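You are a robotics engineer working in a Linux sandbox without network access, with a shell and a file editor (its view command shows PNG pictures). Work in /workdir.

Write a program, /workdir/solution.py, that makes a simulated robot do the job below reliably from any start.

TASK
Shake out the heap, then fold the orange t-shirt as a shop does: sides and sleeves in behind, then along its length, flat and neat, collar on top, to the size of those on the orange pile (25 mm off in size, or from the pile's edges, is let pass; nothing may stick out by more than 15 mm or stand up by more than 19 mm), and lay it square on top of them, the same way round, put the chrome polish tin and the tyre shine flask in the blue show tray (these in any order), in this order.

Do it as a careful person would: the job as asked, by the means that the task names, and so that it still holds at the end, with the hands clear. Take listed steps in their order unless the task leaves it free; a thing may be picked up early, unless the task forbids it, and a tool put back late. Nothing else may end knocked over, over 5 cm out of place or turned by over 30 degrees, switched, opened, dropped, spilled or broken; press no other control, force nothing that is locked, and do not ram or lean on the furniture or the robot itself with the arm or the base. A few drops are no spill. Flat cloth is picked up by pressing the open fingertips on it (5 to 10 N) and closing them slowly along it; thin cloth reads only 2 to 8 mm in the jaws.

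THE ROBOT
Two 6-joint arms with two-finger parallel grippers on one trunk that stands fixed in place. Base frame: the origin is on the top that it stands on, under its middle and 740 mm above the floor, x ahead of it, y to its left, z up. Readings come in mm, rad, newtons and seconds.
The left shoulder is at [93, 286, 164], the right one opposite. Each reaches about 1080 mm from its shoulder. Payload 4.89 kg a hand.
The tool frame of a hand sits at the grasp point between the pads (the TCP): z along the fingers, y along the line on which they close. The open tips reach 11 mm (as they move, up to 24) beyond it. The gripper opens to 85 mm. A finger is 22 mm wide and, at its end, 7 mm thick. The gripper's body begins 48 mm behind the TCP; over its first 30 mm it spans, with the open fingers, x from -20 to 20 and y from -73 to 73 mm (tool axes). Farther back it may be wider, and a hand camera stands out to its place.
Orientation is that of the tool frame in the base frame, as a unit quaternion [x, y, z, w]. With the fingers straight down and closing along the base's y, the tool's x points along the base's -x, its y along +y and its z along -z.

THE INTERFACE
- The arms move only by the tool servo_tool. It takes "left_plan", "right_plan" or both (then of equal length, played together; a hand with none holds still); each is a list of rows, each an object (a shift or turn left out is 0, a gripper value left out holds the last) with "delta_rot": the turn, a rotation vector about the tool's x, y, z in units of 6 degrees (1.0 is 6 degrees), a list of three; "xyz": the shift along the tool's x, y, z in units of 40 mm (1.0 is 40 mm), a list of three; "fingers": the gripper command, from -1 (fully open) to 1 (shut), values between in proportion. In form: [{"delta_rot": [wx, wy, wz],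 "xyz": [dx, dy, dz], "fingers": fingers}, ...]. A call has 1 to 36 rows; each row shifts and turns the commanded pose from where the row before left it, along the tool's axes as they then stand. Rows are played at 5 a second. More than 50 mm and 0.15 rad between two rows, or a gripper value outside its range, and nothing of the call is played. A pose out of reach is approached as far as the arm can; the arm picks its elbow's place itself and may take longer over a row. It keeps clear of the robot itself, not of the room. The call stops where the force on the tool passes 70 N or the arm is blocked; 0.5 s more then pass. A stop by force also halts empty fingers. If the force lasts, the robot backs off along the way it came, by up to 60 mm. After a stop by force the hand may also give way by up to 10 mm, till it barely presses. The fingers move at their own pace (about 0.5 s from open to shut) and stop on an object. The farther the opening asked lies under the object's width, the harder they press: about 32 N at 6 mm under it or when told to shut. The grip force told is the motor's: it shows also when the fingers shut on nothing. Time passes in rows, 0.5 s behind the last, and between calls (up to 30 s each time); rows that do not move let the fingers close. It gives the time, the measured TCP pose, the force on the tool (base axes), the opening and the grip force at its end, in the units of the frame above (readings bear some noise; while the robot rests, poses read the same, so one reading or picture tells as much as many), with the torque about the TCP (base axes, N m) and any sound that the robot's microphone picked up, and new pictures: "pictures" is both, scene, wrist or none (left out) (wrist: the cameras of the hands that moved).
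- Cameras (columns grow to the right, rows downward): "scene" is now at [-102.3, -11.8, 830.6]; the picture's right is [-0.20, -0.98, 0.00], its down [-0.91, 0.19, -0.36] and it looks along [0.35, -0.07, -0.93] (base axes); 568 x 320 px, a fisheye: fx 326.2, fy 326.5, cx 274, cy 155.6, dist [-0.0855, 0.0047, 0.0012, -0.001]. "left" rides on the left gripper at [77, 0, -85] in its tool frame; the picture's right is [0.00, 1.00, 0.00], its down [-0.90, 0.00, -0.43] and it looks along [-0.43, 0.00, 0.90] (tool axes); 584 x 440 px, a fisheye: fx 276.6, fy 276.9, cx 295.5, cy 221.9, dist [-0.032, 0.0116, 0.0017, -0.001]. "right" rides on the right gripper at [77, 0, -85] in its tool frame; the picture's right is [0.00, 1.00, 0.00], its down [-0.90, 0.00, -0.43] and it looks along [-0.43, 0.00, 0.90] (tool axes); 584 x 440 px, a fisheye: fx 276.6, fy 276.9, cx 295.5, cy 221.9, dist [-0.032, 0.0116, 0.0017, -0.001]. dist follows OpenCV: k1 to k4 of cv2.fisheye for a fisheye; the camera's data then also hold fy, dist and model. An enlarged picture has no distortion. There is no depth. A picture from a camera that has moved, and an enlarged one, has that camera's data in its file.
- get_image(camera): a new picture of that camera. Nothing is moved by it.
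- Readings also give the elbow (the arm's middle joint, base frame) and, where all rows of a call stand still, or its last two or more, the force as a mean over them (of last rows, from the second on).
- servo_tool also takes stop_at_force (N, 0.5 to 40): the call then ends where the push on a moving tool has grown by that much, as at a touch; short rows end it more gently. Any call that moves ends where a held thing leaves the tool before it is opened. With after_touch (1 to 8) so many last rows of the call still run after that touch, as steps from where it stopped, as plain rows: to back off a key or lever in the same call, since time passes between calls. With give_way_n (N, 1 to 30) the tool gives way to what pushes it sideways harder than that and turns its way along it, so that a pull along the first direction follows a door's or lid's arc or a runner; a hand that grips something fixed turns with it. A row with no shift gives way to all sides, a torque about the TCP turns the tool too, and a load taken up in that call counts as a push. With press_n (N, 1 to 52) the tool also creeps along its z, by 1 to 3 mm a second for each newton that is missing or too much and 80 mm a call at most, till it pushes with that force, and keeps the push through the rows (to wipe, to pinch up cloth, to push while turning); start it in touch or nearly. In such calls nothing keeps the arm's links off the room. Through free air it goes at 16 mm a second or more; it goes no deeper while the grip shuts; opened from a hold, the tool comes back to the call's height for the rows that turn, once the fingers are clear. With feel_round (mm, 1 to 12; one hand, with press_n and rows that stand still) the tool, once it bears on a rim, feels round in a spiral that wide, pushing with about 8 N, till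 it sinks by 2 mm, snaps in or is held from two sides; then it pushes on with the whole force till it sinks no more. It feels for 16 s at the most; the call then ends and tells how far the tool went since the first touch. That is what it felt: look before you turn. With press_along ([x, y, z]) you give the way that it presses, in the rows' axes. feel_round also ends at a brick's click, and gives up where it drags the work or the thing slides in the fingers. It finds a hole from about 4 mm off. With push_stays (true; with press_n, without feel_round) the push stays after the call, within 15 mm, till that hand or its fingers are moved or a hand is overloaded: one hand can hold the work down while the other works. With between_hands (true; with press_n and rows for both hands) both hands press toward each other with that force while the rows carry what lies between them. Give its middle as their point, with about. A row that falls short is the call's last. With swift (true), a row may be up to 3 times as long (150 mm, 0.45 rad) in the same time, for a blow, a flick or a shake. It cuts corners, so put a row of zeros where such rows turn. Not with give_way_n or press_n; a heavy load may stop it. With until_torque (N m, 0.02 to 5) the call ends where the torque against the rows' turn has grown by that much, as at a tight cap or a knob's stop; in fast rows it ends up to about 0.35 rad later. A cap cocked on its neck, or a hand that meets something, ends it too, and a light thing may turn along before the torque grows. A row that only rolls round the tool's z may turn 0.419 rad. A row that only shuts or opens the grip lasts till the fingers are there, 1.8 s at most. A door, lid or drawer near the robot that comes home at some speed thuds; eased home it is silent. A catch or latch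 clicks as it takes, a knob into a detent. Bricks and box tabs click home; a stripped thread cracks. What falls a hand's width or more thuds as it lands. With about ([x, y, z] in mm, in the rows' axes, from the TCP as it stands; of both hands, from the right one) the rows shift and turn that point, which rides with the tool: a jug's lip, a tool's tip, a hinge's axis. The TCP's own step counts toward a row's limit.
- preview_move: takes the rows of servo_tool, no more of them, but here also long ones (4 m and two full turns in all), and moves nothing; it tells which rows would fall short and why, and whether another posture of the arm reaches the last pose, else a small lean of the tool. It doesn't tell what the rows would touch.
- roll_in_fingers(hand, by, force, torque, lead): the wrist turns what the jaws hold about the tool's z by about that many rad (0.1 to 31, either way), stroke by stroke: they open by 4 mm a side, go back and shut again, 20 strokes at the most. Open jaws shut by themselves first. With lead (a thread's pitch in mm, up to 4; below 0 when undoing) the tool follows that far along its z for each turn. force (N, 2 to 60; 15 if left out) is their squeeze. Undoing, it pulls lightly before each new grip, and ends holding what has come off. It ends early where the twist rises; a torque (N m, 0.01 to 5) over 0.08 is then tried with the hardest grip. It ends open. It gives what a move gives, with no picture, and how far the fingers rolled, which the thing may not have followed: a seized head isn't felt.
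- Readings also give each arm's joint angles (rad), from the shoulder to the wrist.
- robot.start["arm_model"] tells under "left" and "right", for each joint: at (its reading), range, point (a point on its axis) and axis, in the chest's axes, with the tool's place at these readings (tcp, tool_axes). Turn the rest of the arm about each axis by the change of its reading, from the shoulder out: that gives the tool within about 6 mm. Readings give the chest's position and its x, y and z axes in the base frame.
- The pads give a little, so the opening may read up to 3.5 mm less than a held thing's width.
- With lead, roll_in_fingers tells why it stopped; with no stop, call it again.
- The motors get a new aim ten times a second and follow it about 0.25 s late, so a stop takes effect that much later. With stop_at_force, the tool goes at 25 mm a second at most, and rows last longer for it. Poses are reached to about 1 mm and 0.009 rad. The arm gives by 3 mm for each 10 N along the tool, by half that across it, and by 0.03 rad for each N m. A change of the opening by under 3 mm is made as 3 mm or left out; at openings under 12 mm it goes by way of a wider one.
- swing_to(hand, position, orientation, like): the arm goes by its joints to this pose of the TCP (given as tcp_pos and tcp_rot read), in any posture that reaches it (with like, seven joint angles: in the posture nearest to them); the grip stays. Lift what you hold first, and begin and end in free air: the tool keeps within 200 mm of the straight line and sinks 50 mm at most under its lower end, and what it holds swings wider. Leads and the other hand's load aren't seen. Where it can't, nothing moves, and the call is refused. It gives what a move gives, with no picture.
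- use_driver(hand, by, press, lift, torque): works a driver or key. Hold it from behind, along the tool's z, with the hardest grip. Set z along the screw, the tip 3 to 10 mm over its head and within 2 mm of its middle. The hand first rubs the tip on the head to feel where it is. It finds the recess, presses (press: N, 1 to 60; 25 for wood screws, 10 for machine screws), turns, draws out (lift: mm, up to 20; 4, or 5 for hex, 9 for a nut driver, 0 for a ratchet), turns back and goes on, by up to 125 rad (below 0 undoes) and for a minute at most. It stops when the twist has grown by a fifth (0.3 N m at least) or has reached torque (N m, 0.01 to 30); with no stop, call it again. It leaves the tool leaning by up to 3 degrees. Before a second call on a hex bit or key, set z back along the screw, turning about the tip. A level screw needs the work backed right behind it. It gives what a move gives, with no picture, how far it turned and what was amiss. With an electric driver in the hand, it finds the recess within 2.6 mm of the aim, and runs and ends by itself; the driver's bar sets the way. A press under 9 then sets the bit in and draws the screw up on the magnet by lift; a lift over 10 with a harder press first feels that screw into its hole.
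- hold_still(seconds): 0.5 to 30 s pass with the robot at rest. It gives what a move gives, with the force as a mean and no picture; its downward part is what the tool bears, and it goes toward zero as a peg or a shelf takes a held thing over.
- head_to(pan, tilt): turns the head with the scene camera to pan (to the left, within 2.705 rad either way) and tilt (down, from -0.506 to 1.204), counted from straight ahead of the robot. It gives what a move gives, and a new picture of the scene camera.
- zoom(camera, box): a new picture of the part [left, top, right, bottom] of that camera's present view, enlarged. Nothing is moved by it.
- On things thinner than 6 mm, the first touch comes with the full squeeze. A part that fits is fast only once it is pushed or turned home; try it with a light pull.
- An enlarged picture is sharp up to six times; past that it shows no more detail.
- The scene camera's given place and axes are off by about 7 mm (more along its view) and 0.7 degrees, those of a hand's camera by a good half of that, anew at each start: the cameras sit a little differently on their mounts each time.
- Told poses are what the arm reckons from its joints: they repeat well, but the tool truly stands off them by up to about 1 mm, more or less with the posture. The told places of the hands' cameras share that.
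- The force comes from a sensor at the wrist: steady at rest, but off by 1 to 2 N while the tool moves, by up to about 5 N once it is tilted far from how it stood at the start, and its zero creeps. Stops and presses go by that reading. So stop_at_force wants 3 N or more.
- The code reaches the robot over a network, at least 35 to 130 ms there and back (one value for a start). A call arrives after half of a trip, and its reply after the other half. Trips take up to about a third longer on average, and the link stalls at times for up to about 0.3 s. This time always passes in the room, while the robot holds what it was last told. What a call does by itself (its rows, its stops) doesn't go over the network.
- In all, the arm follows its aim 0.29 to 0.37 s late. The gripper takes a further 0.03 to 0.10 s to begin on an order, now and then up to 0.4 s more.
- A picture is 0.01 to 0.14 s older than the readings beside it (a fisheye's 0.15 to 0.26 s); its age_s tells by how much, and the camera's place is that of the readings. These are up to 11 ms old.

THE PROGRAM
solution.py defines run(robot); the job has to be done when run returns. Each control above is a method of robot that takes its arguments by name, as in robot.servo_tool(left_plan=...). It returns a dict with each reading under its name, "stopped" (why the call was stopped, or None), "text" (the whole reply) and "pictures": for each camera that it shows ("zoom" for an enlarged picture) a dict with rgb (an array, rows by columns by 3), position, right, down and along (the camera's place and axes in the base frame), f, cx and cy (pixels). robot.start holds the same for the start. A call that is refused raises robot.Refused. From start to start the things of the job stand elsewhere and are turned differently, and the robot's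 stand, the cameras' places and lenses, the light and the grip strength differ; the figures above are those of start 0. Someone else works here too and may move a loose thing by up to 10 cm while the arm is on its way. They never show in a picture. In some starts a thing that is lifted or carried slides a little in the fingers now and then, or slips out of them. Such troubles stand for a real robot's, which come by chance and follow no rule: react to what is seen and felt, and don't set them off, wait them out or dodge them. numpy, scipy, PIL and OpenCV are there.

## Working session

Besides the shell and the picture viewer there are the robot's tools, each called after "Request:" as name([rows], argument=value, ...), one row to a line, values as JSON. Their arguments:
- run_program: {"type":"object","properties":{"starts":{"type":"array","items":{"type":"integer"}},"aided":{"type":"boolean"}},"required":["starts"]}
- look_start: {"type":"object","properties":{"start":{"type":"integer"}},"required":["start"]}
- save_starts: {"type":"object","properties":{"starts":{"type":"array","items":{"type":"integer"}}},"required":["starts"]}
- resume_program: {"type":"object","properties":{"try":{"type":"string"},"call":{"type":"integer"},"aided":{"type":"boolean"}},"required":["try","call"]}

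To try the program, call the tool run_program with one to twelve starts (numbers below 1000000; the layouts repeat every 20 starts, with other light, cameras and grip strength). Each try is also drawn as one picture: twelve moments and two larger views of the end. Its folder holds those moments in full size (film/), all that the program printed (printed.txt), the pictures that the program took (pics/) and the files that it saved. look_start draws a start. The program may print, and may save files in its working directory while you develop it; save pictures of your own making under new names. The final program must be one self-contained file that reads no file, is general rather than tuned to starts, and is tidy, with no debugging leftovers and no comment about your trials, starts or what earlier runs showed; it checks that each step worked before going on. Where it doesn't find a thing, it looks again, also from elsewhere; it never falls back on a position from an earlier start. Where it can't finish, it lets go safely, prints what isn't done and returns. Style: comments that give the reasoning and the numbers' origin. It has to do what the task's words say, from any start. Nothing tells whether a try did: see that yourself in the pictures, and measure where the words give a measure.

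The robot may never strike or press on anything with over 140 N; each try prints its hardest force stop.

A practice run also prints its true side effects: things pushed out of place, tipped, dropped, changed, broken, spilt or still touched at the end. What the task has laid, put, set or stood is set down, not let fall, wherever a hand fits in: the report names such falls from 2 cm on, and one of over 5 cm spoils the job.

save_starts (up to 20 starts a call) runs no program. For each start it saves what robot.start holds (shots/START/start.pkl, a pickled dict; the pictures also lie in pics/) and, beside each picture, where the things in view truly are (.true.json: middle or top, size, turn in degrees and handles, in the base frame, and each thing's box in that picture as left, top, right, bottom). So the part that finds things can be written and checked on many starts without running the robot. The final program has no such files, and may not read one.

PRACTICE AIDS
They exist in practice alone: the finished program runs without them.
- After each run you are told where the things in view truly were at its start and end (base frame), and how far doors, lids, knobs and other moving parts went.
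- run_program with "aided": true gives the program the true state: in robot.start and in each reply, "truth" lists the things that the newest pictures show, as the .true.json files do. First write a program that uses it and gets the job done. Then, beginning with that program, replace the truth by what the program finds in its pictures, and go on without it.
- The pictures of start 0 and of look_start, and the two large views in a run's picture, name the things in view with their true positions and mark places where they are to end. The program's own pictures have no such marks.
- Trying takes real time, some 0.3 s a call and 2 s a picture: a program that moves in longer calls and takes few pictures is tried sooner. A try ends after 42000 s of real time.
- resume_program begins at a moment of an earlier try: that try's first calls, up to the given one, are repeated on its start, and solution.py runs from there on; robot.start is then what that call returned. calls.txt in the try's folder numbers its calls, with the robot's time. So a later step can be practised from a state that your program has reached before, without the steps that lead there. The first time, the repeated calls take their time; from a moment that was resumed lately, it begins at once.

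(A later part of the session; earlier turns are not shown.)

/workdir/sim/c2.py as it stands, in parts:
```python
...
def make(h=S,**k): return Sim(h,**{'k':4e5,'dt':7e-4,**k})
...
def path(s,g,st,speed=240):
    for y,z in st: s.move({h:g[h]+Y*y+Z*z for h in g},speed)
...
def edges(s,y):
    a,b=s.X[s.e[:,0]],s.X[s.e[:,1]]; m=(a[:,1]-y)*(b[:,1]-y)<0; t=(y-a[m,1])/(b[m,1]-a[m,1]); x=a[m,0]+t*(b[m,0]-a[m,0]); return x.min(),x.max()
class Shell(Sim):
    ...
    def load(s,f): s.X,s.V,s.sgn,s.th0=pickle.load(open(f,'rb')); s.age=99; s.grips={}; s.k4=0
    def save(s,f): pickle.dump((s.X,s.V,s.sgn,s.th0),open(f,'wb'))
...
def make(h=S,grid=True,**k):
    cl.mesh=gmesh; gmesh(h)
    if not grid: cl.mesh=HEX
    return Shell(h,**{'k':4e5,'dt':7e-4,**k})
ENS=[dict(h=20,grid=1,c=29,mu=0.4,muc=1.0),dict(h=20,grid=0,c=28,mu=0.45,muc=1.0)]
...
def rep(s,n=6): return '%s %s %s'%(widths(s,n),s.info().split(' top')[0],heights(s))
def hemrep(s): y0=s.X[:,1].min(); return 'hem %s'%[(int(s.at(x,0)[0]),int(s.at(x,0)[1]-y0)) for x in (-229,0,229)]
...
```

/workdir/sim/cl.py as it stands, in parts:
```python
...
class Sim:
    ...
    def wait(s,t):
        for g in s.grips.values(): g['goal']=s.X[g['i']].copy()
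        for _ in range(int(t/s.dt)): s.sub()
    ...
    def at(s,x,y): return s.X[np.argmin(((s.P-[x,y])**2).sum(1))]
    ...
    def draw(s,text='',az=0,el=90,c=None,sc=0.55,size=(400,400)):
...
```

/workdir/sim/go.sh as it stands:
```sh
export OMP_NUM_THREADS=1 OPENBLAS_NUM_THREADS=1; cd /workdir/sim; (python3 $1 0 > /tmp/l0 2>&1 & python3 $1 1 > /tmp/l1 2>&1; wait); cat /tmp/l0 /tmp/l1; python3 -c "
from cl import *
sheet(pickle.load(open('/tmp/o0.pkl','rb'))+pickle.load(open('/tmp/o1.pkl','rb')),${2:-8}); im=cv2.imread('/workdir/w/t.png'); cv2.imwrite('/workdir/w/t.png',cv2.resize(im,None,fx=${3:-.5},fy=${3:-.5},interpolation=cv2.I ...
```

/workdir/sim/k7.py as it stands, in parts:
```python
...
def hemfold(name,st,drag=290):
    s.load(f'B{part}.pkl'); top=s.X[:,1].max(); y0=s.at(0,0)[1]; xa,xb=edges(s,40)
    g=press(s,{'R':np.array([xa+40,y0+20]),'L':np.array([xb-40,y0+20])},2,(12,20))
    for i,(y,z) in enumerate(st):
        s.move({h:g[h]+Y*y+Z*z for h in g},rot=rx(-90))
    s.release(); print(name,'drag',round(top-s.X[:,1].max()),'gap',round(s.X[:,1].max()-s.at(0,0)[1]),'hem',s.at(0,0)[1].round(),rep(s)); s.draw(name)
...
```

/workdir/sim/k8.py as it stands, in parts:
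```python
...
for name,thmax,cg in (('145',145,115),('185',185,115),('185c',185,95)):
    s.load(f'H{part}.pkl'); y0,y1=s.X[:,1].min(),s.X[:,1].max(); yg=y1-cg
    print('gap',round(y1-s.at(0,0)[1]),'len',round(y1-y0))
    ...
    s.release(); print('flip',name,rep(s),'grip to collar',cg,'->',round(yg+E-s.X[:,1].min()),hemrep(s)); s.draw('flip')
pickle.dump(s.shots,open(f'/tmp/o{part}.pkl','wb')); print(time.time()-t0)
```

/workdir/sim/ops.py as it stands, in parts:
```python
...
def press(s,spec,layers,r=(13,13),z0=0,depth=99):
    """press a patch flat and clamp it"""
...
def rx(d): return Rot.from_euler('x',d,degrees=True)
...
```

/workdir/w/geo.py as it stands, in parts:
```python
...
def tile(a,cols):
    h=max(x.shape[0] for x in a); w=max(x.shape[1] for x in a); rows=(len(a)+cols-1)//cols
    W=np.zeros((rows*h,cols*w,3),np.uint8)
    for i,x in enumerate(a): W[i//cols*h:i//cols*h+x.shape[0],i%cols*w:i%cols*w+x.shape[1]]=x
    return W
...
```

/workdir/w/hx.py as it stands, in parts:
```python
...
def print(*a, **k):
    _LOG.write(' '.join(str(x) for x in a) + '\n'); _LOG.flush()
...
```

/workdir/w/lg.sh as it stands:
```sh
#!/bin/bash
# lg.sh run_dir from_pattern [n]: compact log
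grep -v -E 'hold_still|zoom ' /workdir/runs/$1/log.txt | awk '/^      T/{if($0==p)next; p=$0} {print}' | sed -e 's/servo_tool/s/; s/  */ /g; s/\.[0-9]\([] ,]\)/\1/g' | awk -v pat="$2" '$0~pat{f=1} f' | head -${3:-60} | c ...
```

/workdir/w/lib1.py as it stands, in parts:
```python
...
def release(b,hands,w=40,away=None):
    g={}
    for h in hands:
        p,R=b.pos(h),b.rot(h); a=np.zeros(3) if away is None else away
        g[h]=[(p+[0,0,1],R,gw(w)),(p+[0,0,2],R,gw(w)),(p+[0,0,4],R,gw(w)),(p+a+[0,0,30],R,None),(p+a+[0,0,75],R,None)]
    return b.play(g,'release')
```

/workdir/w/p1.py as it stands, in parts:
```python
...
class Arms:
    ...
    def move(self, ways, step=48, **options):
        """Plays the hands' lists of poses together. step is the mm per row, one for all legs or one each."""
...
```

```bash
cd /workdir; cat w/dry.py | cut -c1-240; cat w/sites.py | cut -c1-200; for s in 1 7 3 16 9 10; do grep -E "^shift|   truth" runs/013_start$s/log.txt | head -8; done; python3 - <<'E'
import pickle; d=pickle.load(open('/workdir/w/layouts.pkl','rb')); print(type(d), len(d)); print(d[0] if not isinstance(d,dict) else list(d.items())[0])
E
```

```text
# kinematic dry run of the rehearsal: a fake robot that follows the rows with IK
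import sys,pickle,os,numpy as np
from scipy.spatial.transform import Rotation as Rot
os.makedirs('/tmp/dry',exist_ok=True); os.chdir('/tmp/dry')
K={}; exec(open('/workdir/w/lib0.py').read().replace("'log.txt'","'x.txt'"),K)
S={}; exec(''.join(open(f'/workdir/w/{n}.py').read() for n in ('p1','p2','p3','hx','r1')),S); globals().update({k:v for k,v in S.items() if k!='print' and not k.startswith('__')})
C={'__name__':'c'}; exec(open('/workdir/w/clear.py').read(),C)
class Fake:
    Refused=KeyError
    def __init__(s,n):
        s.start=pickle.load(open(f'/workdir/shots/{n}/start.pkl','rb')); s.st={k:v for k,v in s.start.items() if k not in('pictures','text')}
        s.arm={h:K['Arm'](s.start['arm_model'][h],np.array(s.start['chest position'])) for h in('left','right')}
        s.q={h:s.arm[h].at.copy() for h in s.arm}; s.t=0
    def servo_tool(s,left_plan=None,right_plan=None,swift=False,**k):
        Q={h:[s.q[h]] for h in s.q}
        for h,pl in(('left',left_plan),('right',right_plan)):
            if not pl: continue
            p=np.array(s.st[h+'_tcp_pos']); R=Rot.from_quat(s.st[h+'_tcp_rot'])
            for i,r in enumerate(pl):
                d=np.array(r['xyz'])*40; w=np.array(r['delta_rot'])*np.radians(6); f=3 if swift else 1
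                assert np.linalg.norm(d)<=50*f and np.linalg.norm(w)<=.15*f,(d,w)
                p=p+R.apply(d); R=R*Rot.from_rotvec(w); q=s.arm[h].ik(p,R,s.q[h])
                if 'fingers' in r: s.st[h+'_grip_width']=max(3,(1-r['fingers'])*42.5)
                if q is None: S['print']('   IKFAIL',h,i,B3(p).round(),s.q[h].round(2))
                else:
                    if np.abs(q-s.q[h]).max()>0.7: S['print']('   JUMP',h,i,(q-s.q[h]).round(2))
                    s.q[h]=q
                Q[h].append(s.q[h])
            s.st[h+'_joint angles']=list(s.q[h]); s.st[h+'_tcp_pos']=list(p); s.st[h+'_tcp_rot']=list(R.as_quat())
        c=min((C['clearance'](Q['left'][min(i,len(Q['left'])-1)],Q['right'][min(i,len(Q['right'])-1)]),i) for i in range(max(map(len,Q.values()))))
        if c[0][0]<75: S['print']('   CLOSE %.0f %s %s'%c[0],'row',c[1],'of',len(left_plan or right_plan))
        s.t+=0.2*len(left_plan or right_plan)+.6; s.st['time_s']=round(s.t,1)
        return dict(s.st,text='',stopped=None)
LAY={1:(-495,275,921,4,14),0:(-445,258,850,21,0),3:(-395,337,941,70,-1),17:(-495,240,815,-23,-6),18:(-495,337,916,-4,-17),7:(-495,320,947,-23,4)}
class Heap:
    outline=np.array([[480.,-170],[600,-300],[650,-200]]); middle=np.array([600.,-230])
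    def inward(s,p): return np.array([0.9,-0.43])
for n in map(int,sys.argv[1:]):
    S['print']('START',n); e,te,pu,pv,py=LAY[n]
    job=Job(Logged(Fake(n))); job.notes=[]; job.right_edge=e; job.left_edge=e+810; job.things_end=te; job.home=job.pile=Box(vec(pu,pv),heading((90+py)*DEG),286,372); job.lane=(te+job.home.corners()[:,0].min())/2
    job.heap=Heap(); job.tray=Box(vec(187,-131),heading(117*DEG),130,170)
    def pic(h): raise Trouble('no picture')
    job.picture=pic
    sp=job.slide_pile
    def slide(goal): sp(goal); job.true=goal
    def fp(near,top=0,beside=None): job.withdraw(Pose(near+vec(17,0),440,0)); return job.true
    job.true=job.pile; job.slide_pile=slide; job.find_pile=fp
    rehearse(job,False)
import pickle,numpy as np,cv2,sys
exec(''.join(open(f'/workdir/w/{n}.py').read() for n in ('p1','p2')))
D=pickle.load(open('/workdir/w/layouts.pkl','rb'))
def B3(p): return TO_BENCH.apply(p)
def tb(t): return Box(B3(t['centre'])[:2], left_of(heading(wrap((t['yaw'] - 45) * DEG, np.pi))), *t['size'][:2])
EDGE={0:-440,3:-390}
def canvas(n):
    im=np.full((400,340,3),200,np.uint8); px=lambda p:(int(140-p[1]/3),int(395-p[0]/3))
    def poly(P,c,f=0): 
        P=np.array([px(p) for p in P]); cv2.fillPoly(im,[P],c) if f else cv2.polylines(im,[P],True,c,1)
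    col={'polish board':(120,170,200),'blue show tray':(200,60,0),'folded orange t-shirt':(0,120,255),'white washing tub':(255,255,255),'chrome polish tin':(60,60,60),'tyre shine flask':(0,150,0)}
    for k,c in col.items():
        if k in D[n]: poly(tb(D[n][k]).corners(),c,1)
    e=EDGE.get(n,-495); cv2.line(im,px((0,e)),px((1200,e)),(0,0,0),1); cv2.circle(im,px(FOOT[L]),25,(60,60,60),-1); cv2.putText(im,str(n),(3,14),0,.5,(0,0,0),1)
    return im,poly,px
def tile(a,cols):
    h,w=a[0].shape[:2]; o=np.zeros((h*((len(a)+cols-1)//cols),w*cols,3),np.uint8)
    for k,i in enumerate(a): o[k//cols*h:k//cols*h+h-2,k%cols*w:k%cols*w+w-2]=i[:-2,:-2]
    return o
if __name__=='__main__':
  A=[]
  for n in [k for k in range(20) if 'folded orange t-shirt' in D[k]]:
    im,poly,px=canvas(n); pile=tb(D[n]['folded orange t-shirt']); te=max(tb(D[n][k]).corners()[:,0].max() for k in ('polish board','blue show tray') if k in D[n])
    F=min(pile.corners()[:,0].min()-25,750); Fh=np.clip(F,te+397,740); hem=EDGE.get(n,-495)+30
    a=unit(vec(F-Fh,598)); c=right_of(a); o=vec(Fh,hem)-143*c
    P=[(143,0),(143,632),(76,667),(-76,667),(-229,586),(-352,490),(-291,372),(-229,400),(-229,0)]
    poly([o+x*c+y*a for x,y in P],(0,0,200)); A.append(im); print(n,'te %d F %d Fh %d'%(te,F,Fh),'pile yaw %d'%(angle_of(pile.axis)/DEG-90))
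  cv2.imwrite('/workdir/w/t.png',tile(A,5))
shift [ 0.5 -1.   0. ] edges -501.0 318.0 things_end 272 lane 506 Box([924.1   3.6] 14.2deg 286x372)
   truth folded orange t-shirt Box([921.4   3.5] 14.0deg 286x372) max u 1105
   truth polish board Box([ 178.2 -381.8] -44.0deg 100x170) max u 273
   truth tyre shine flask Box([ 147.1 -414.4] -44.0deg 44x30) max u 173
   truth chrome polish tin Box([ 210. -350.] -44.0deg 52x52) max u 247
shift [ 0.5 -1.   0. ] edges -501.0 318.0 things_end 272 lane 506 Box([924.1   3.6] 14.2deg 286x372)
   truth folded orange t-shirt Box([914.3   9.2] 14.0deg 286x372) max u 1098
   truth polish board Box([ 178.2 -381.8] -44.0deg 100x170) max u 273
shift [1.5 1.  0. ] edges -498.0 322.5 things_end 320 lane 557 Box([952.8 -23.6] 4.8deg 286x372)
   truth folded orange t-shirt Box([946.8 -23.3] 4.0deg 286x372) max u 1102
   truth polish board Box([ 222.  -393.2] 69.0deg 100x170) max u 319
   truth tyre shine flask Box([ 263.8 -409.4] 69.0deg 44x30) max u 286
   truth chrome polish tin Box([ 179.6 -377.6] 69.0deg 52x52) max u 213
shift [1.5 1.  0. ] edges -498.0 322.5 things_end 320 lane 557 Box([952.8 -23.6] 4.8deg 286x372)
   truth folded orange t-shirt Box([943.3 -18.4] 5.0deg 286x372) max u 1102
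   truth polish board Box([ 222.7 -393.9] 69.0deg 100x170) max u 320
shift [2.  5.5 0. ] edges -396.0 423.0 things_end 333 lane 566 Box([942.3  69.8] 0.0deg 286x372)
   truth folded orange t-shirt Box([941.2  70. ] -1.0deg 286x372) max u 1087
   truth polish board Box([ 239.  -277.2] -49.0deg 100x170) max u 336
   truth tyre shine flask Box([ 205.1 -306.9] -49.0deg 44x30) max u 231
   truth chrome polish tin Box([ 272.9 -247.5] -49.0deg 52x52) max u 310
shift [2.  5.5 0. ] edges -396.0 423.0 things_end 333 lane 566 Box([942.3  69.8] 0.0deg 286x372)
   truth folded orange t-shirt Box([931.3  71.4] 0.0deg 286x372) max u 1074
   truth polish board Box([ 239.  -277.2] -49.0deg 100x170) max u 336
shift [-6.  -0.5  0. ] edges -495.0 319.5 things_end 261 lane 485 Box([865.6  -9.9] 4.4deg 286x372)
   truth folded orange t-shirt Box([866.2  -9.2] 4.0deg 286x372) max u 1022
   truth polish board Box([ 110.3 -342.2] 86.0deg 100x170) max u 199
   truth tyre shine flask Box([ 155.6 -345.1] 86.0deg 44x30) max u 172
   truth chrome polish tin Box([  65.1 -339.4] 86.0deg 52x52) max u 93
shift [-6.  -0.5  0. ] edges -495.0 319.5 things_end 261 lane 485 Box([865.6  -9.9] 4.4deg 286x372)
   truth folded orange t-shirt Box([859.1   0.7] 5.0deg 286x372) max u 1018
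   truth polish board Box([ 110.3 -342.2] 86.0deg 100x170) max u 199
shift [ 4.5 -1.   0. ] edges -501.0 322.5 things_end 292 lane 545 Box([961.6   3.2] 7.0deg 286x372)
   truth polish board Box([ 178.9 -362.7] -68.0deg 100x170) max u 276
   truth tyre shine flask Box([ 219.9 -345.8] -68.0deg 44x30) max u 242
   truth chrome polish tin Box([ 136.5 -379.7] -68.0deg 52x52) max u 170
   truth folded orange t-shirt Box([958.8   4.2] 7.0deg 286x372) max u 1123
shift [ 4.5 -1.   0. ] edges -501.0 322.5 things_end 292 lane 545 Box([961.6   3.2] 7.0deg 286x372)
   truth polish board Box([ 177.5 -362.7] -68.0deg 100x170) max u 275
   truth tyre shine flask Box([222.7 -67.2] -3.0deg 44x30) max u 245
shift [-1.5  2.5  0. ] edges -496.5 322.5 things_end 242 lane 463 Box([845.1  -3.9] -5.9deg 286x372)
   truth polish board Box([ 143.5 -403.8] -76.0deg 100x170) max u 238
   truth tyre shine flask Box([ 100.4 -414.4] -76.0deg 44x30) max u 120
   truth chrome polish tin Box([ 187.4 -393.9] -76.0deg 52x52) max u 219
   truth folded orange t-shirt Box([843.6  -3.5] -6.0deg 286x372) max u 1005
shift [-1.5  2.5  0. ] edges -496.5 322.5 things_end 242 lane 463 Box([845.1  -3.9] -5.9deg 286x372)
   truth polish board Box([ 143.5 -403.8] -76.0deg 100x170) max u 238
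   truth tyre shine flask Box([ 148.5 -118.8] -14.0deg 44x30) max u 173
<class 'dict'> 20
(0, {'chrome polish tin': {'name': 'chrome polish tin', 'centre': [289.0, -126.0, 28.0], 'size': [52.0, 52.0, 36.0], 'yaw': -173.0, 'tilt': 0, 'foot_top_z': [10.0, 46.0]}, 'tyre shine flask': {'name': 'tyre shine flask', 'centre': [300.0, -215.0, 62.0], 'size': [44.0, 30.0, 103.0], 'yaw': -173.0, 'tilt': 0, 'foot_top_z': [10.0, 113.0]}, 'folded orange t-shirt': {'name': 'folded orange t-shirt', 'centre': [586.0, 616.0, 29.0], 'size': [286.0, 372.0, 20.0], 'yaw': 45.0, 'tilt': 0, 'foot_top_z': [20.0, 39.0]}, 'polish board': {'name': 'polish board', 'centre': [295.0, -170.0, 5.0], 'size': [100.0, 170.0, 10.0], 'yaw': -173.0, 'tilt': 0, 'foot_top_z': [0.0, 10.0]}, 'blue show tray': {'name': 'blue show tray', 'centre': [196.0, 72.0, 15.0], 'size': [130.0, 170.0, 30.0], 'yaw': 42.0, 'tilt': 0, 'foot_top_z': [0.0, 30.0]}, 'white washing tub': {'name': 'white washing tub', 'centre': [882.0, 441.0, 40.0], 'size': [290.0, 220.0, 80.0], 'yaw': 44.0, 'tilt': 0, 'foot_top_z': [0.0, 80.0]}})
```

```bash
cd /workdir/sim; cat > k9.py <<'E'
from c2 import *
import sys
part=int(sys.argv[1]); t0=time.time(); s=make(**ENS[part])
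# model frame: packet face down, collar +y, fold at -y
s.load(f'H{part}.pkl'); print('before',rep(s),hemrep(s),s.at(352,490).round(),s.at(-352,490).round()); s.draw('H')
for name,speed in (('F',240),('Ffast',600)):
    s.load(f'H{part}.pkl'); y0,y1=s.X[:,1].min(),s.X[:,1].max(); xa,xb=edges(s,y0+40)
    g=press(s,{'R':np.array([xa+35,y0+18]),'L':np.array([xb-35,y0+18])},4,(12,20)); t=y1-y0-18
    for i,a in enumerate(np.linspace(0,np.pi,9)[1:]):
        s.move({h:g[h]+Y*(t*(1-np.cos(a)))+Z*((t+15)*np.sin(a)+8) for h in g},speed,rot=rx(-np.degrees(a)*.8))
        if i==3:
            if speed<300: s.wait(1.0)
            s.draw('',az=90,el=8); s.draw('',az=180,el=8)
    s.release(); print(name,rep(s),hemrep(s),s.at(352,490).round(),s.at(-352,490).round()); s.draw(name); s.draw(name,el=-90)
# top-over from the strip
s.load(f'B{part}.pkl'); y0,y1=s.X[:,1].min(),s.X[:,1].max(); xa,xb=edges(s,y1-70)
g=press(s,{'R':np.array([xa+25,y1-48]),'L':np.array([xb-25,y1-48])},2,(12,20)); t=372-48
for i,a in enumerate(np.linspace(0,np.pi,9)[1:]):
    s.move({h:g[h]-Y*((t-5)*(1-np.cos(a)))+Z*(.85*t*np.sin(a)+12) for h in g},rot=rx(np.degrees(a)*.8))
    if i==4: s.draw('',az=90,el=8)
s.release(); print('top',rep(s),hemrep(s),s.at(352,490).round(),s.at(-352,490).round()); s.draw('top'); s.draw('top',el=-90); s.save(f'TO{part}.pkl')
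pickle.dump(s.shots,open(f'/tmp/o{part}.pkl','wb')); print(time.time()-t0)
E
bash go.sh k9.py 6 .7
```

```text
before [280, 278, 279, 282, 284, 280] 289x356 h50/90/max 18/37/49 hem [(-65, 304), (-143, 300), (-169, 304)] [-39. 212.   8.] [-165.  198.    4.]
F [84, 300, 314, 338, 319, 303] 350x352 h50/90/max 18/55/67 hem [(-98, 176), (-143, 174), (-207, 150)] [-72. 634.   5.] [-117.  630.    8.]
Ffast [208, 294, 307, 325, 301, 291] 345x313 h50/90/max 24/70/96 hem [(-50, 108), (-152, 155), (-230, 134)] [-81. 696.   5.] [-127.  626.    7.]
top [219, 324, 369, 369, 370, 369] 377x372 h50/90/max 9/29/40 hem [(79, 91), (-139, 91), (-214, 86)] [-82.  84.   4.] [-50. 159.   4.]
22.177380084991455
before [291, 290, 288, 285, 283, 278] 291x356 h50/90/max 18/39/46 hem [(-72, 298), (-132, 298), (-193, 300)] [-64. 208.   7.] [-178.  192.    4.]
F [221, 345, 336, 345, 336, 332] 358x322 h50/90/max 16/47/78 hem [(-35, 122), (-145, 142), (-255, 138)] [-123.  646.    5.] [-122.  614.    4.]
Ffast [210, 324, 344, 337, 326, 310] 355x311 h50/90/max 18/65/104 hem [(-24, 107), (-147, 139), (-252, 130)] [-123.  657.    4.] [-127.  632.    5.]
top [223, 305, 324, 308, 297, 293] 335x368 h50/90/max 14/40/49 hem [(-11, 75), (-129, 82), (-205, 77)] [-114.   52.    5.] [-149.   80.    8.]
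24.97243332862854
```

View /workdir/w/t.png

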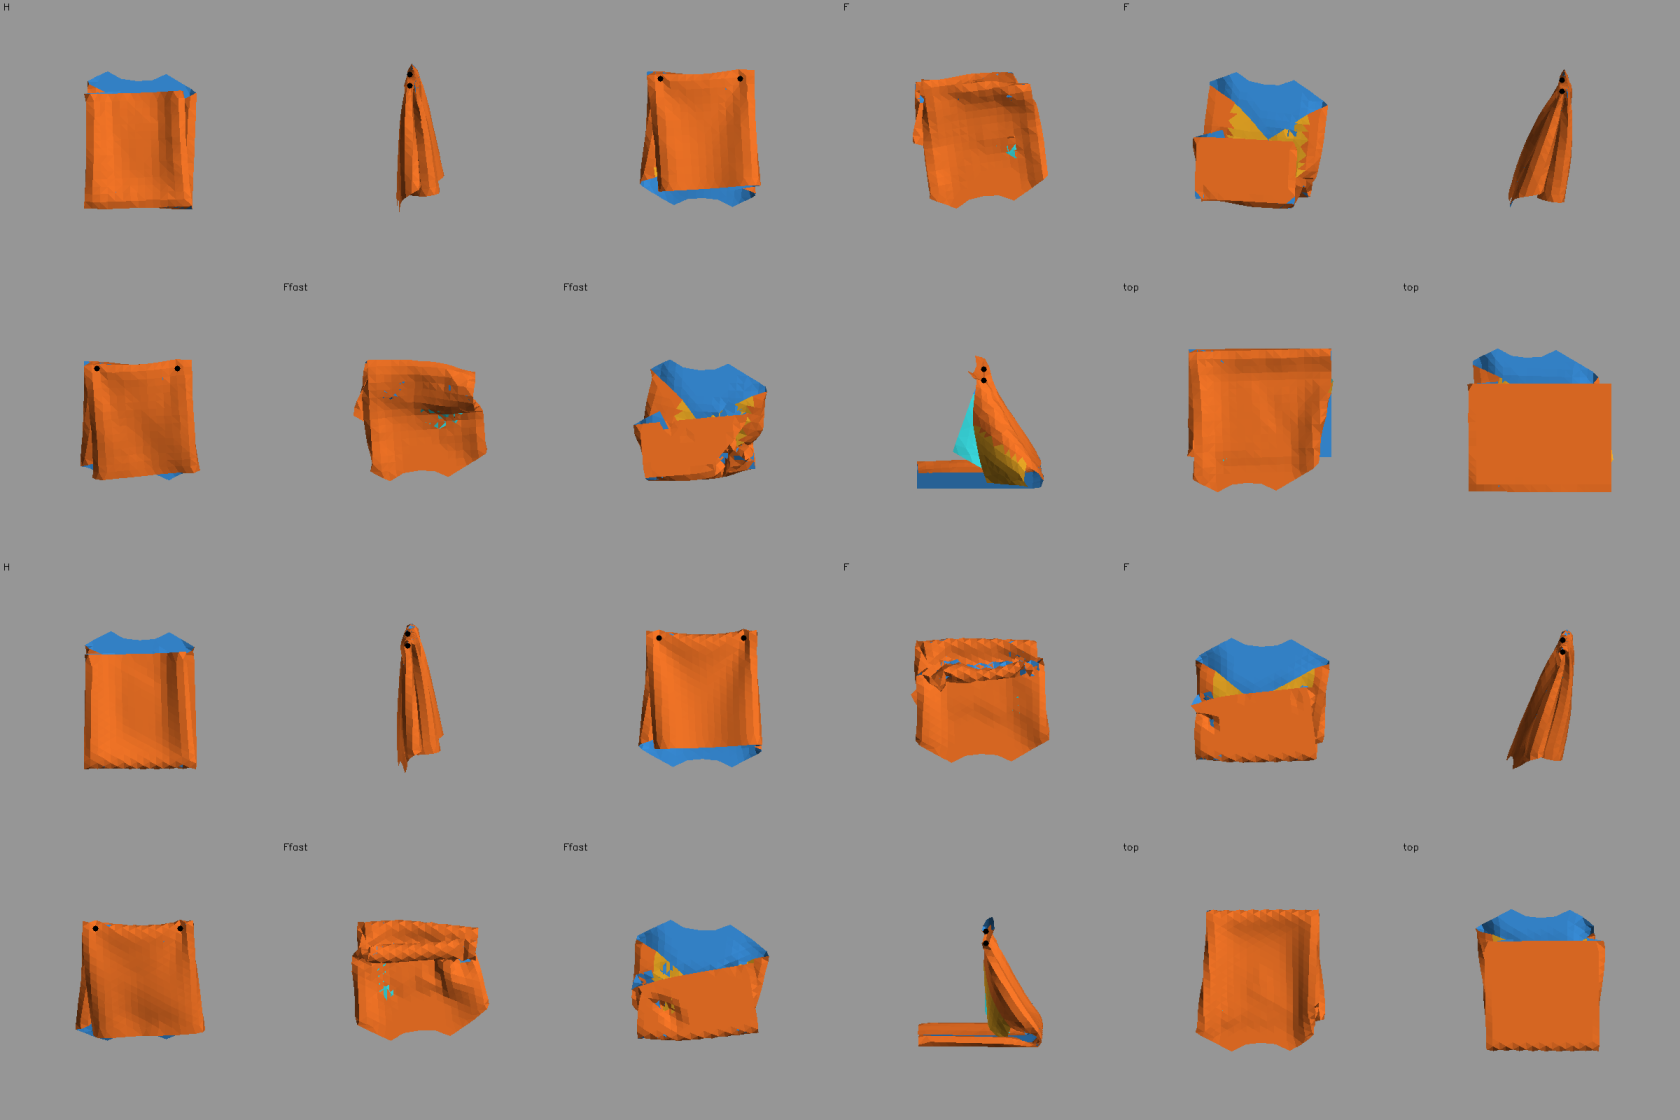

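```bash
cd /workdir; python3 - <<'E'
import cv2,glob,sys
sys.path.insert(0,'w')
from geo import tile
a=[]
for s in (10,1,9):
    for h in ('left','right'):
        im=cv2.imread(glob.glob(f'runs/013_start{s}/g_*{h}.png')[0]); a.append(cv2.resize(im[40:420,150:550],None,fx=1.4,fy=1.4,interpolation=cv2.INTER_CUBIC))
a=a[::2]+a[1::2]
cv2.imwrite('w/t1.png',tile(a,3))
a=[]
for n in ('stack3','stack5'):
  for s in (10,1,9,7,16):
    im=cv2.imread(glob.glob(f'runs/013_start{s}/s_*{n}.png')[0]); box=im[150:420,260:480] if n=='stack3' else im[80:350,220:440]
    a.append(cv2.convertScaleAbs(cv2.resize(box,None,fx=1.7,fy=1.7,interpolation=cv2.INTER_CUBIC),alpha=1.5))
cv2.imwrite('w/t2.png',tile(a,5))
E
for s in 1 7 3 16 9; do bash w/lg.sh 013_start$s '== stack' 40 | grep -E "^1[0-9][0-9] s|^ T" | sed -n '1,40p' | grep -A14 -E "l27 w" | head -12; echo; done
```

```text
110 s 6 wall 247 t=189 | L [ 595 -376 6] y90 l27 w8 g19 F[-2. 0 7] | R [ 409 -378 5] y-89 l27 w8 g9 F[ 0 -0 4] 
 T [[453, -393, 7], [568, -377, 7], [521, -292, 13], [541, -278, 5]] [508, -437, 2] 0.27 45.0
113 s 15 wall 139 t=193 | L [ 593 -246 386] y0 l89 w7 g17 F[0 1 2] | R [ 408 -246 386] y0 l89 w7 g6 F[ 3 -0 -1] 
 T [[450, -235, 399], [561, -245, 381], [525, -245, 269], [532, -259, 249]] [511, -301, 361] 0.07 436.0
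 T [[449, -234, 399], [561, -246, 381], [526, -250, 268], [532, -265, 249]] [510, -302, 363] 0.07 435.0
115 s 16 wall 118 t=197 | L [ 771 -234 388] y-88 l47 w7 g17 F[-1 -0 0] | R [ 587 -260. 389] y104 l47 w7 g7 F[ 3 -0. -1] 
 T [[619, -237, 377], [740, -241, 382], [724, -277, 270], [707, -308, 272]] [701, -251, 396] 0.09 434.0
 T [[619, -237, 377], [740, -241, 382], [723, -276, 269], [706, -308, 272]] [701, -251, 396] 0.09 434.0
117 s 18 wall 171 t=203 | L [891 99 69] y-68 l36 w7 g16 F[ 0 -0 1] | R [710 45 69] y100 l40 w6 g5 F[ 1 -1 -0] 
 T [[738, 72, 60], [867, 89, 62], [876, -39, 48], [851, -45, 62]] [816, 83, 69] 0.25 111.0
 T [[738, 72, 61], [867, 89, 62], [876, -39, 48], [851, -45, 62]] [816, 83, 69] 0.25 111.0
119 s 12 wall 95 t=207 | L [935 154 155] y-72 l18 w70 g0 F[ 0 0 -0] | R [666 -5 165] y105 l26 w70 g0 F[ 0 -1 -0] 

110 s 6 wall 270 t=194 | L [ 645 -366 5] y89 l26 w8 g11 F[0 0 6] | R [ 455 -364 6] y-90 l27 w7 g33 F[-0 0 4] 
 T [[518, -373, 12], [612, -394, 10], [547, -298, 19], [585, -282, 5]] [553, -434, 2] 0.27 40.0
113 s 17 wall 145 t=199 | L [ 645 -237. 383] y-13 l80 w7 g8 F[ 2 -0 0] | R [ 456 -235 382] y0 l89 w6 g30 F[ 0 1 -1] 
 T [[535, -223, 373], [604, -225, 402], [571, -216, 246], [576, -269, 273]] [557, -311, 356] 0.08 427.0
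 T [[534, -224, 373], [605, -226, 402], [571, -216, 246], [576, -269, 273]] [558, -312, 357] 0.08 426.0
115 s 16 wall 131 t=203 | L [ 801 -246 383] y-92 l44 w7 g9 F[ 0 -0 -0] | R [ 612 -270. 383] y103 l47 w6 g29 F[ 0 0 -1] 
 T [[688, -264, 364], [764, -225, 366], [729, -271, 270], [733, -317, 294]] [716, -299, 413] 0.09 445.0
 T [[688, -264, 363], [764, -225, 366], [728, -270, 270], [733, -315, 294]] [717, -300, 412] 0.09 445.0
117 s 18 wall 149 t=208 | L [908 67 68] y-69 l35 w6 g7 F[ 1 -0 0] | R [724. 21 70] y98 l41 w6 g28 F[ 1 1 -1] 
 T [[798, 36, 48], [867, 83, 67], [867, -89, 44], [870, -54, 64]] [828, 4, 96] 0.24 118.0
119 s 12 wall 106 t=211 | L [958 120 155. ] y-75 l18 w69 g0 F[0 0 0] | R [677 -32 167] y103 l27 w70 g0 F[ 1. 1 -1] 
 T [[798, 35, 46], [864, 85, 45], [867, -89, 44], [870, -55, 64]] [824, 16, 94] 0.25 115.0

118 s 6 wall 266 t=210 | L [ 670 -265 6] y90 l27 w8 g23 F[0 0 7] | R [ 447 -264. 6. ] y-89 l27 w5 g5 F[-1. -0 2] 
 T [[507, -268, 6], [660, -271, 4], [554, -175, 25], [578, -171, 5]] [564, -337, 2] 0.29 46.0
121 s 15 wall 131 t=214 | L [ 669 -135 384] y0 l89 w7 g21 F[ 0 -0 2] | R [ 449 -134 384] y0 l89 w4 g5 F[-1 0 -2] 
 T [[486, -127, 232], [654, -134, 385], [594, -143, 242], [554, -135, 243]] [547, -148, 365] 0 428.0
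 T [[486, -129, 232], [654, -134, 385], [594, -144, 242], [554, -136, 243]] [547, -150, 366] 0 428.0
123 s 15 wall 136 t=218 | L [ 819 -135 385] y-86 l47 w7 g20 F[-0 0 0] | R [ 599 -172 386] y106 l46 w5 g4 F[-0 -0 -1] 
 T [[650, -196, 217], [812, -135, 374], [759, -195, 256], [675, -175, 244]] [692, -129, 325] 0.12 409.0
 T [[648, -196, 216], [812, -135, 374], [758, -194, 256], [674, -175, 244]] [693, -129, 325] 0.12 409.0
125 s 18 wall 143 t=223 | L [895 181 69] y-64 l36 w7 g20 F[ 1 -0 1] | R [687 104 69. ] y104 l40 w4 g5 F[ 0 -0 0. ] 
 T [[838, -36, 79], [889, 183, 57], [899, 39, 75], [763, -42, 41]] [779, 170, 41] 0.26 116.0
127 s 12 wall 67 t=226 | L [934 237 155] y-68 l19 w62 g0 F[0 0 0] | R [648 49 164] y109 l27 w62 g0 F[-0 0 -0] 
 T [[840, -38, 78], [890, 180, 47], [900, 37, 74], [762, -40, 40]] [779, 170, 41] 0.28 113.0

111 s 6 wall 249 t=183 | L [ 577 -390 6] y90 l27 w9 g35 F[1 0 9] | R [ 396 -390 5] y-89 l27 w4 g6 F[0 1 0] 
 T [[430, -385, 12], [556, -412, 6], [448, -279, 27], [525, -271, 5]] [511, -435, 2] 0.27 52.0
114 s 15 wall 135 t=187 | L [ 574 -259 398] y0 l89 w8 g33 F[ 6 -2 -0] | R [ 397 -261. 400] y0 l90 w4 g5 F[ 2 1 -2. ] 
 T [[688, -234, 69], [554, -239, 419], [548, -199, 221], [484, -241, 238]] [503, -276, 395] 0.11 456.0
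 T [[711, -245, 75], [554, -240, 419], [544, -194, 222], [465, -204, 235]] [506, -278, 394] 0 456.0
116 s 19 wall 168 t=193 | L [ 754 -222 400] y-95 l52 w8 g32 F[ 1 -0 -0] | R [ 575 -244 401] y110 l52 w4 g6 F[ 1 1 -2] 
 T [[776, -274, 52], [741, -209, 364], [704, -215, 235], [562, -231, 246]] [682, -213, 342] 0 428.0
 T [[776, -274, 52], [741, -209, 364], [705, -216, 235], [561, -231, 246]] [682, -214, 342] 0 428.0
118 s 20 wall 157 t=198 | L [872 122 67] y-68 l35 w7 g31 F[ 3 -2 2] | R [701 75 69] y99 l39 w4 g6 F[ 2 -0. 1] 
 T [[919, -185, 37], [881, 140, 48], [875, -66, 51], [733, -66, 41]] [803, 136, 41] 0.28 104.0
 T [[919, -185, 38], [881, 140, 48], [875, -66, 51], [733, -66, 41]] [803, 136, 41] 0.28 104.0
120 s 12 wall 102 t=202 | L [920 178 154] y-72 l18 w69 g0 F[1 0 0] | R [654 21 166] y105 l26 w70 g0 F[1 0 0] 

111 s 6 wall 284 t=189 | L [ 617 -372 7] y90 l27 w7 g29 F[-2 -3 9] | R [ 428 -373 5. ] y-89 l27 w7 g12 F[-0 -1 3. ] 
 T [[470, -383, 12], [576, -395, 10], [518, -308, 22], [563, -279, 5]] [532, -440, 2] 0.27 43.0
114 s 15 wall 149 t=193 | L [ 615 -241 383] y0 l89 w6 g27 F[-4. -8. -0] | R [ 429 -242 383] y0 l89 w7 g11 F[ 0 -2 -2] 
 T [[474, -248, 380], [562, -247, 396], [533, -231, 282], [559, -252, 270]] [535, -317, 377] 0.08 430.0
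 T [[475, -247, 380], [561, -246, 396], [533, -229, 282], [558, -251, 270]] [535, -317, 377] 0.08 430.0
116 s 17 wall 162 t=199 | L [ 784 -236 385] y-87 l46 w6 g27 F[-3 -4 0] | R [ 598 -263 384] y104 l46 w7 g11 F[ 0 -2 -1] 
 T [[636, -247, 371], [733, -226, 367], [701, -250, 285], [723, -286, 269]] [701, -242, 372] 0.11 412.0
118 s 18 wall 180 t=204 | L [895 91 66] y-67 l36 w6 g26 F[-2 -3 1] | R [713 38 69] y101 l40 w7 g11 F[ 0 -1 0. ] 
 T [[752, 59, 60], [844, 94, 61], [840, -40, 44], [864, -55, 54]] [820, 76, 57] 0.26 101.0
 T [[752, 59, 60], [844, 94, 61], [840, -40, 44], [864, -55, 54]] [820, 76, 57] 0.26 102.0
120 s 12 wall 72 t=208 | L [939 146 155] y-72 l18 w69 g0 F[-0 -1 0] | R [668. -16 166. ] y106 l26 w70 g0 F[-0 -1 -0] 
 T [[747, 55, 52], [836, 92, 49], [839, -40, 44], [863, -57, 54]] [812, 72, 48] 0.27 83.0
```

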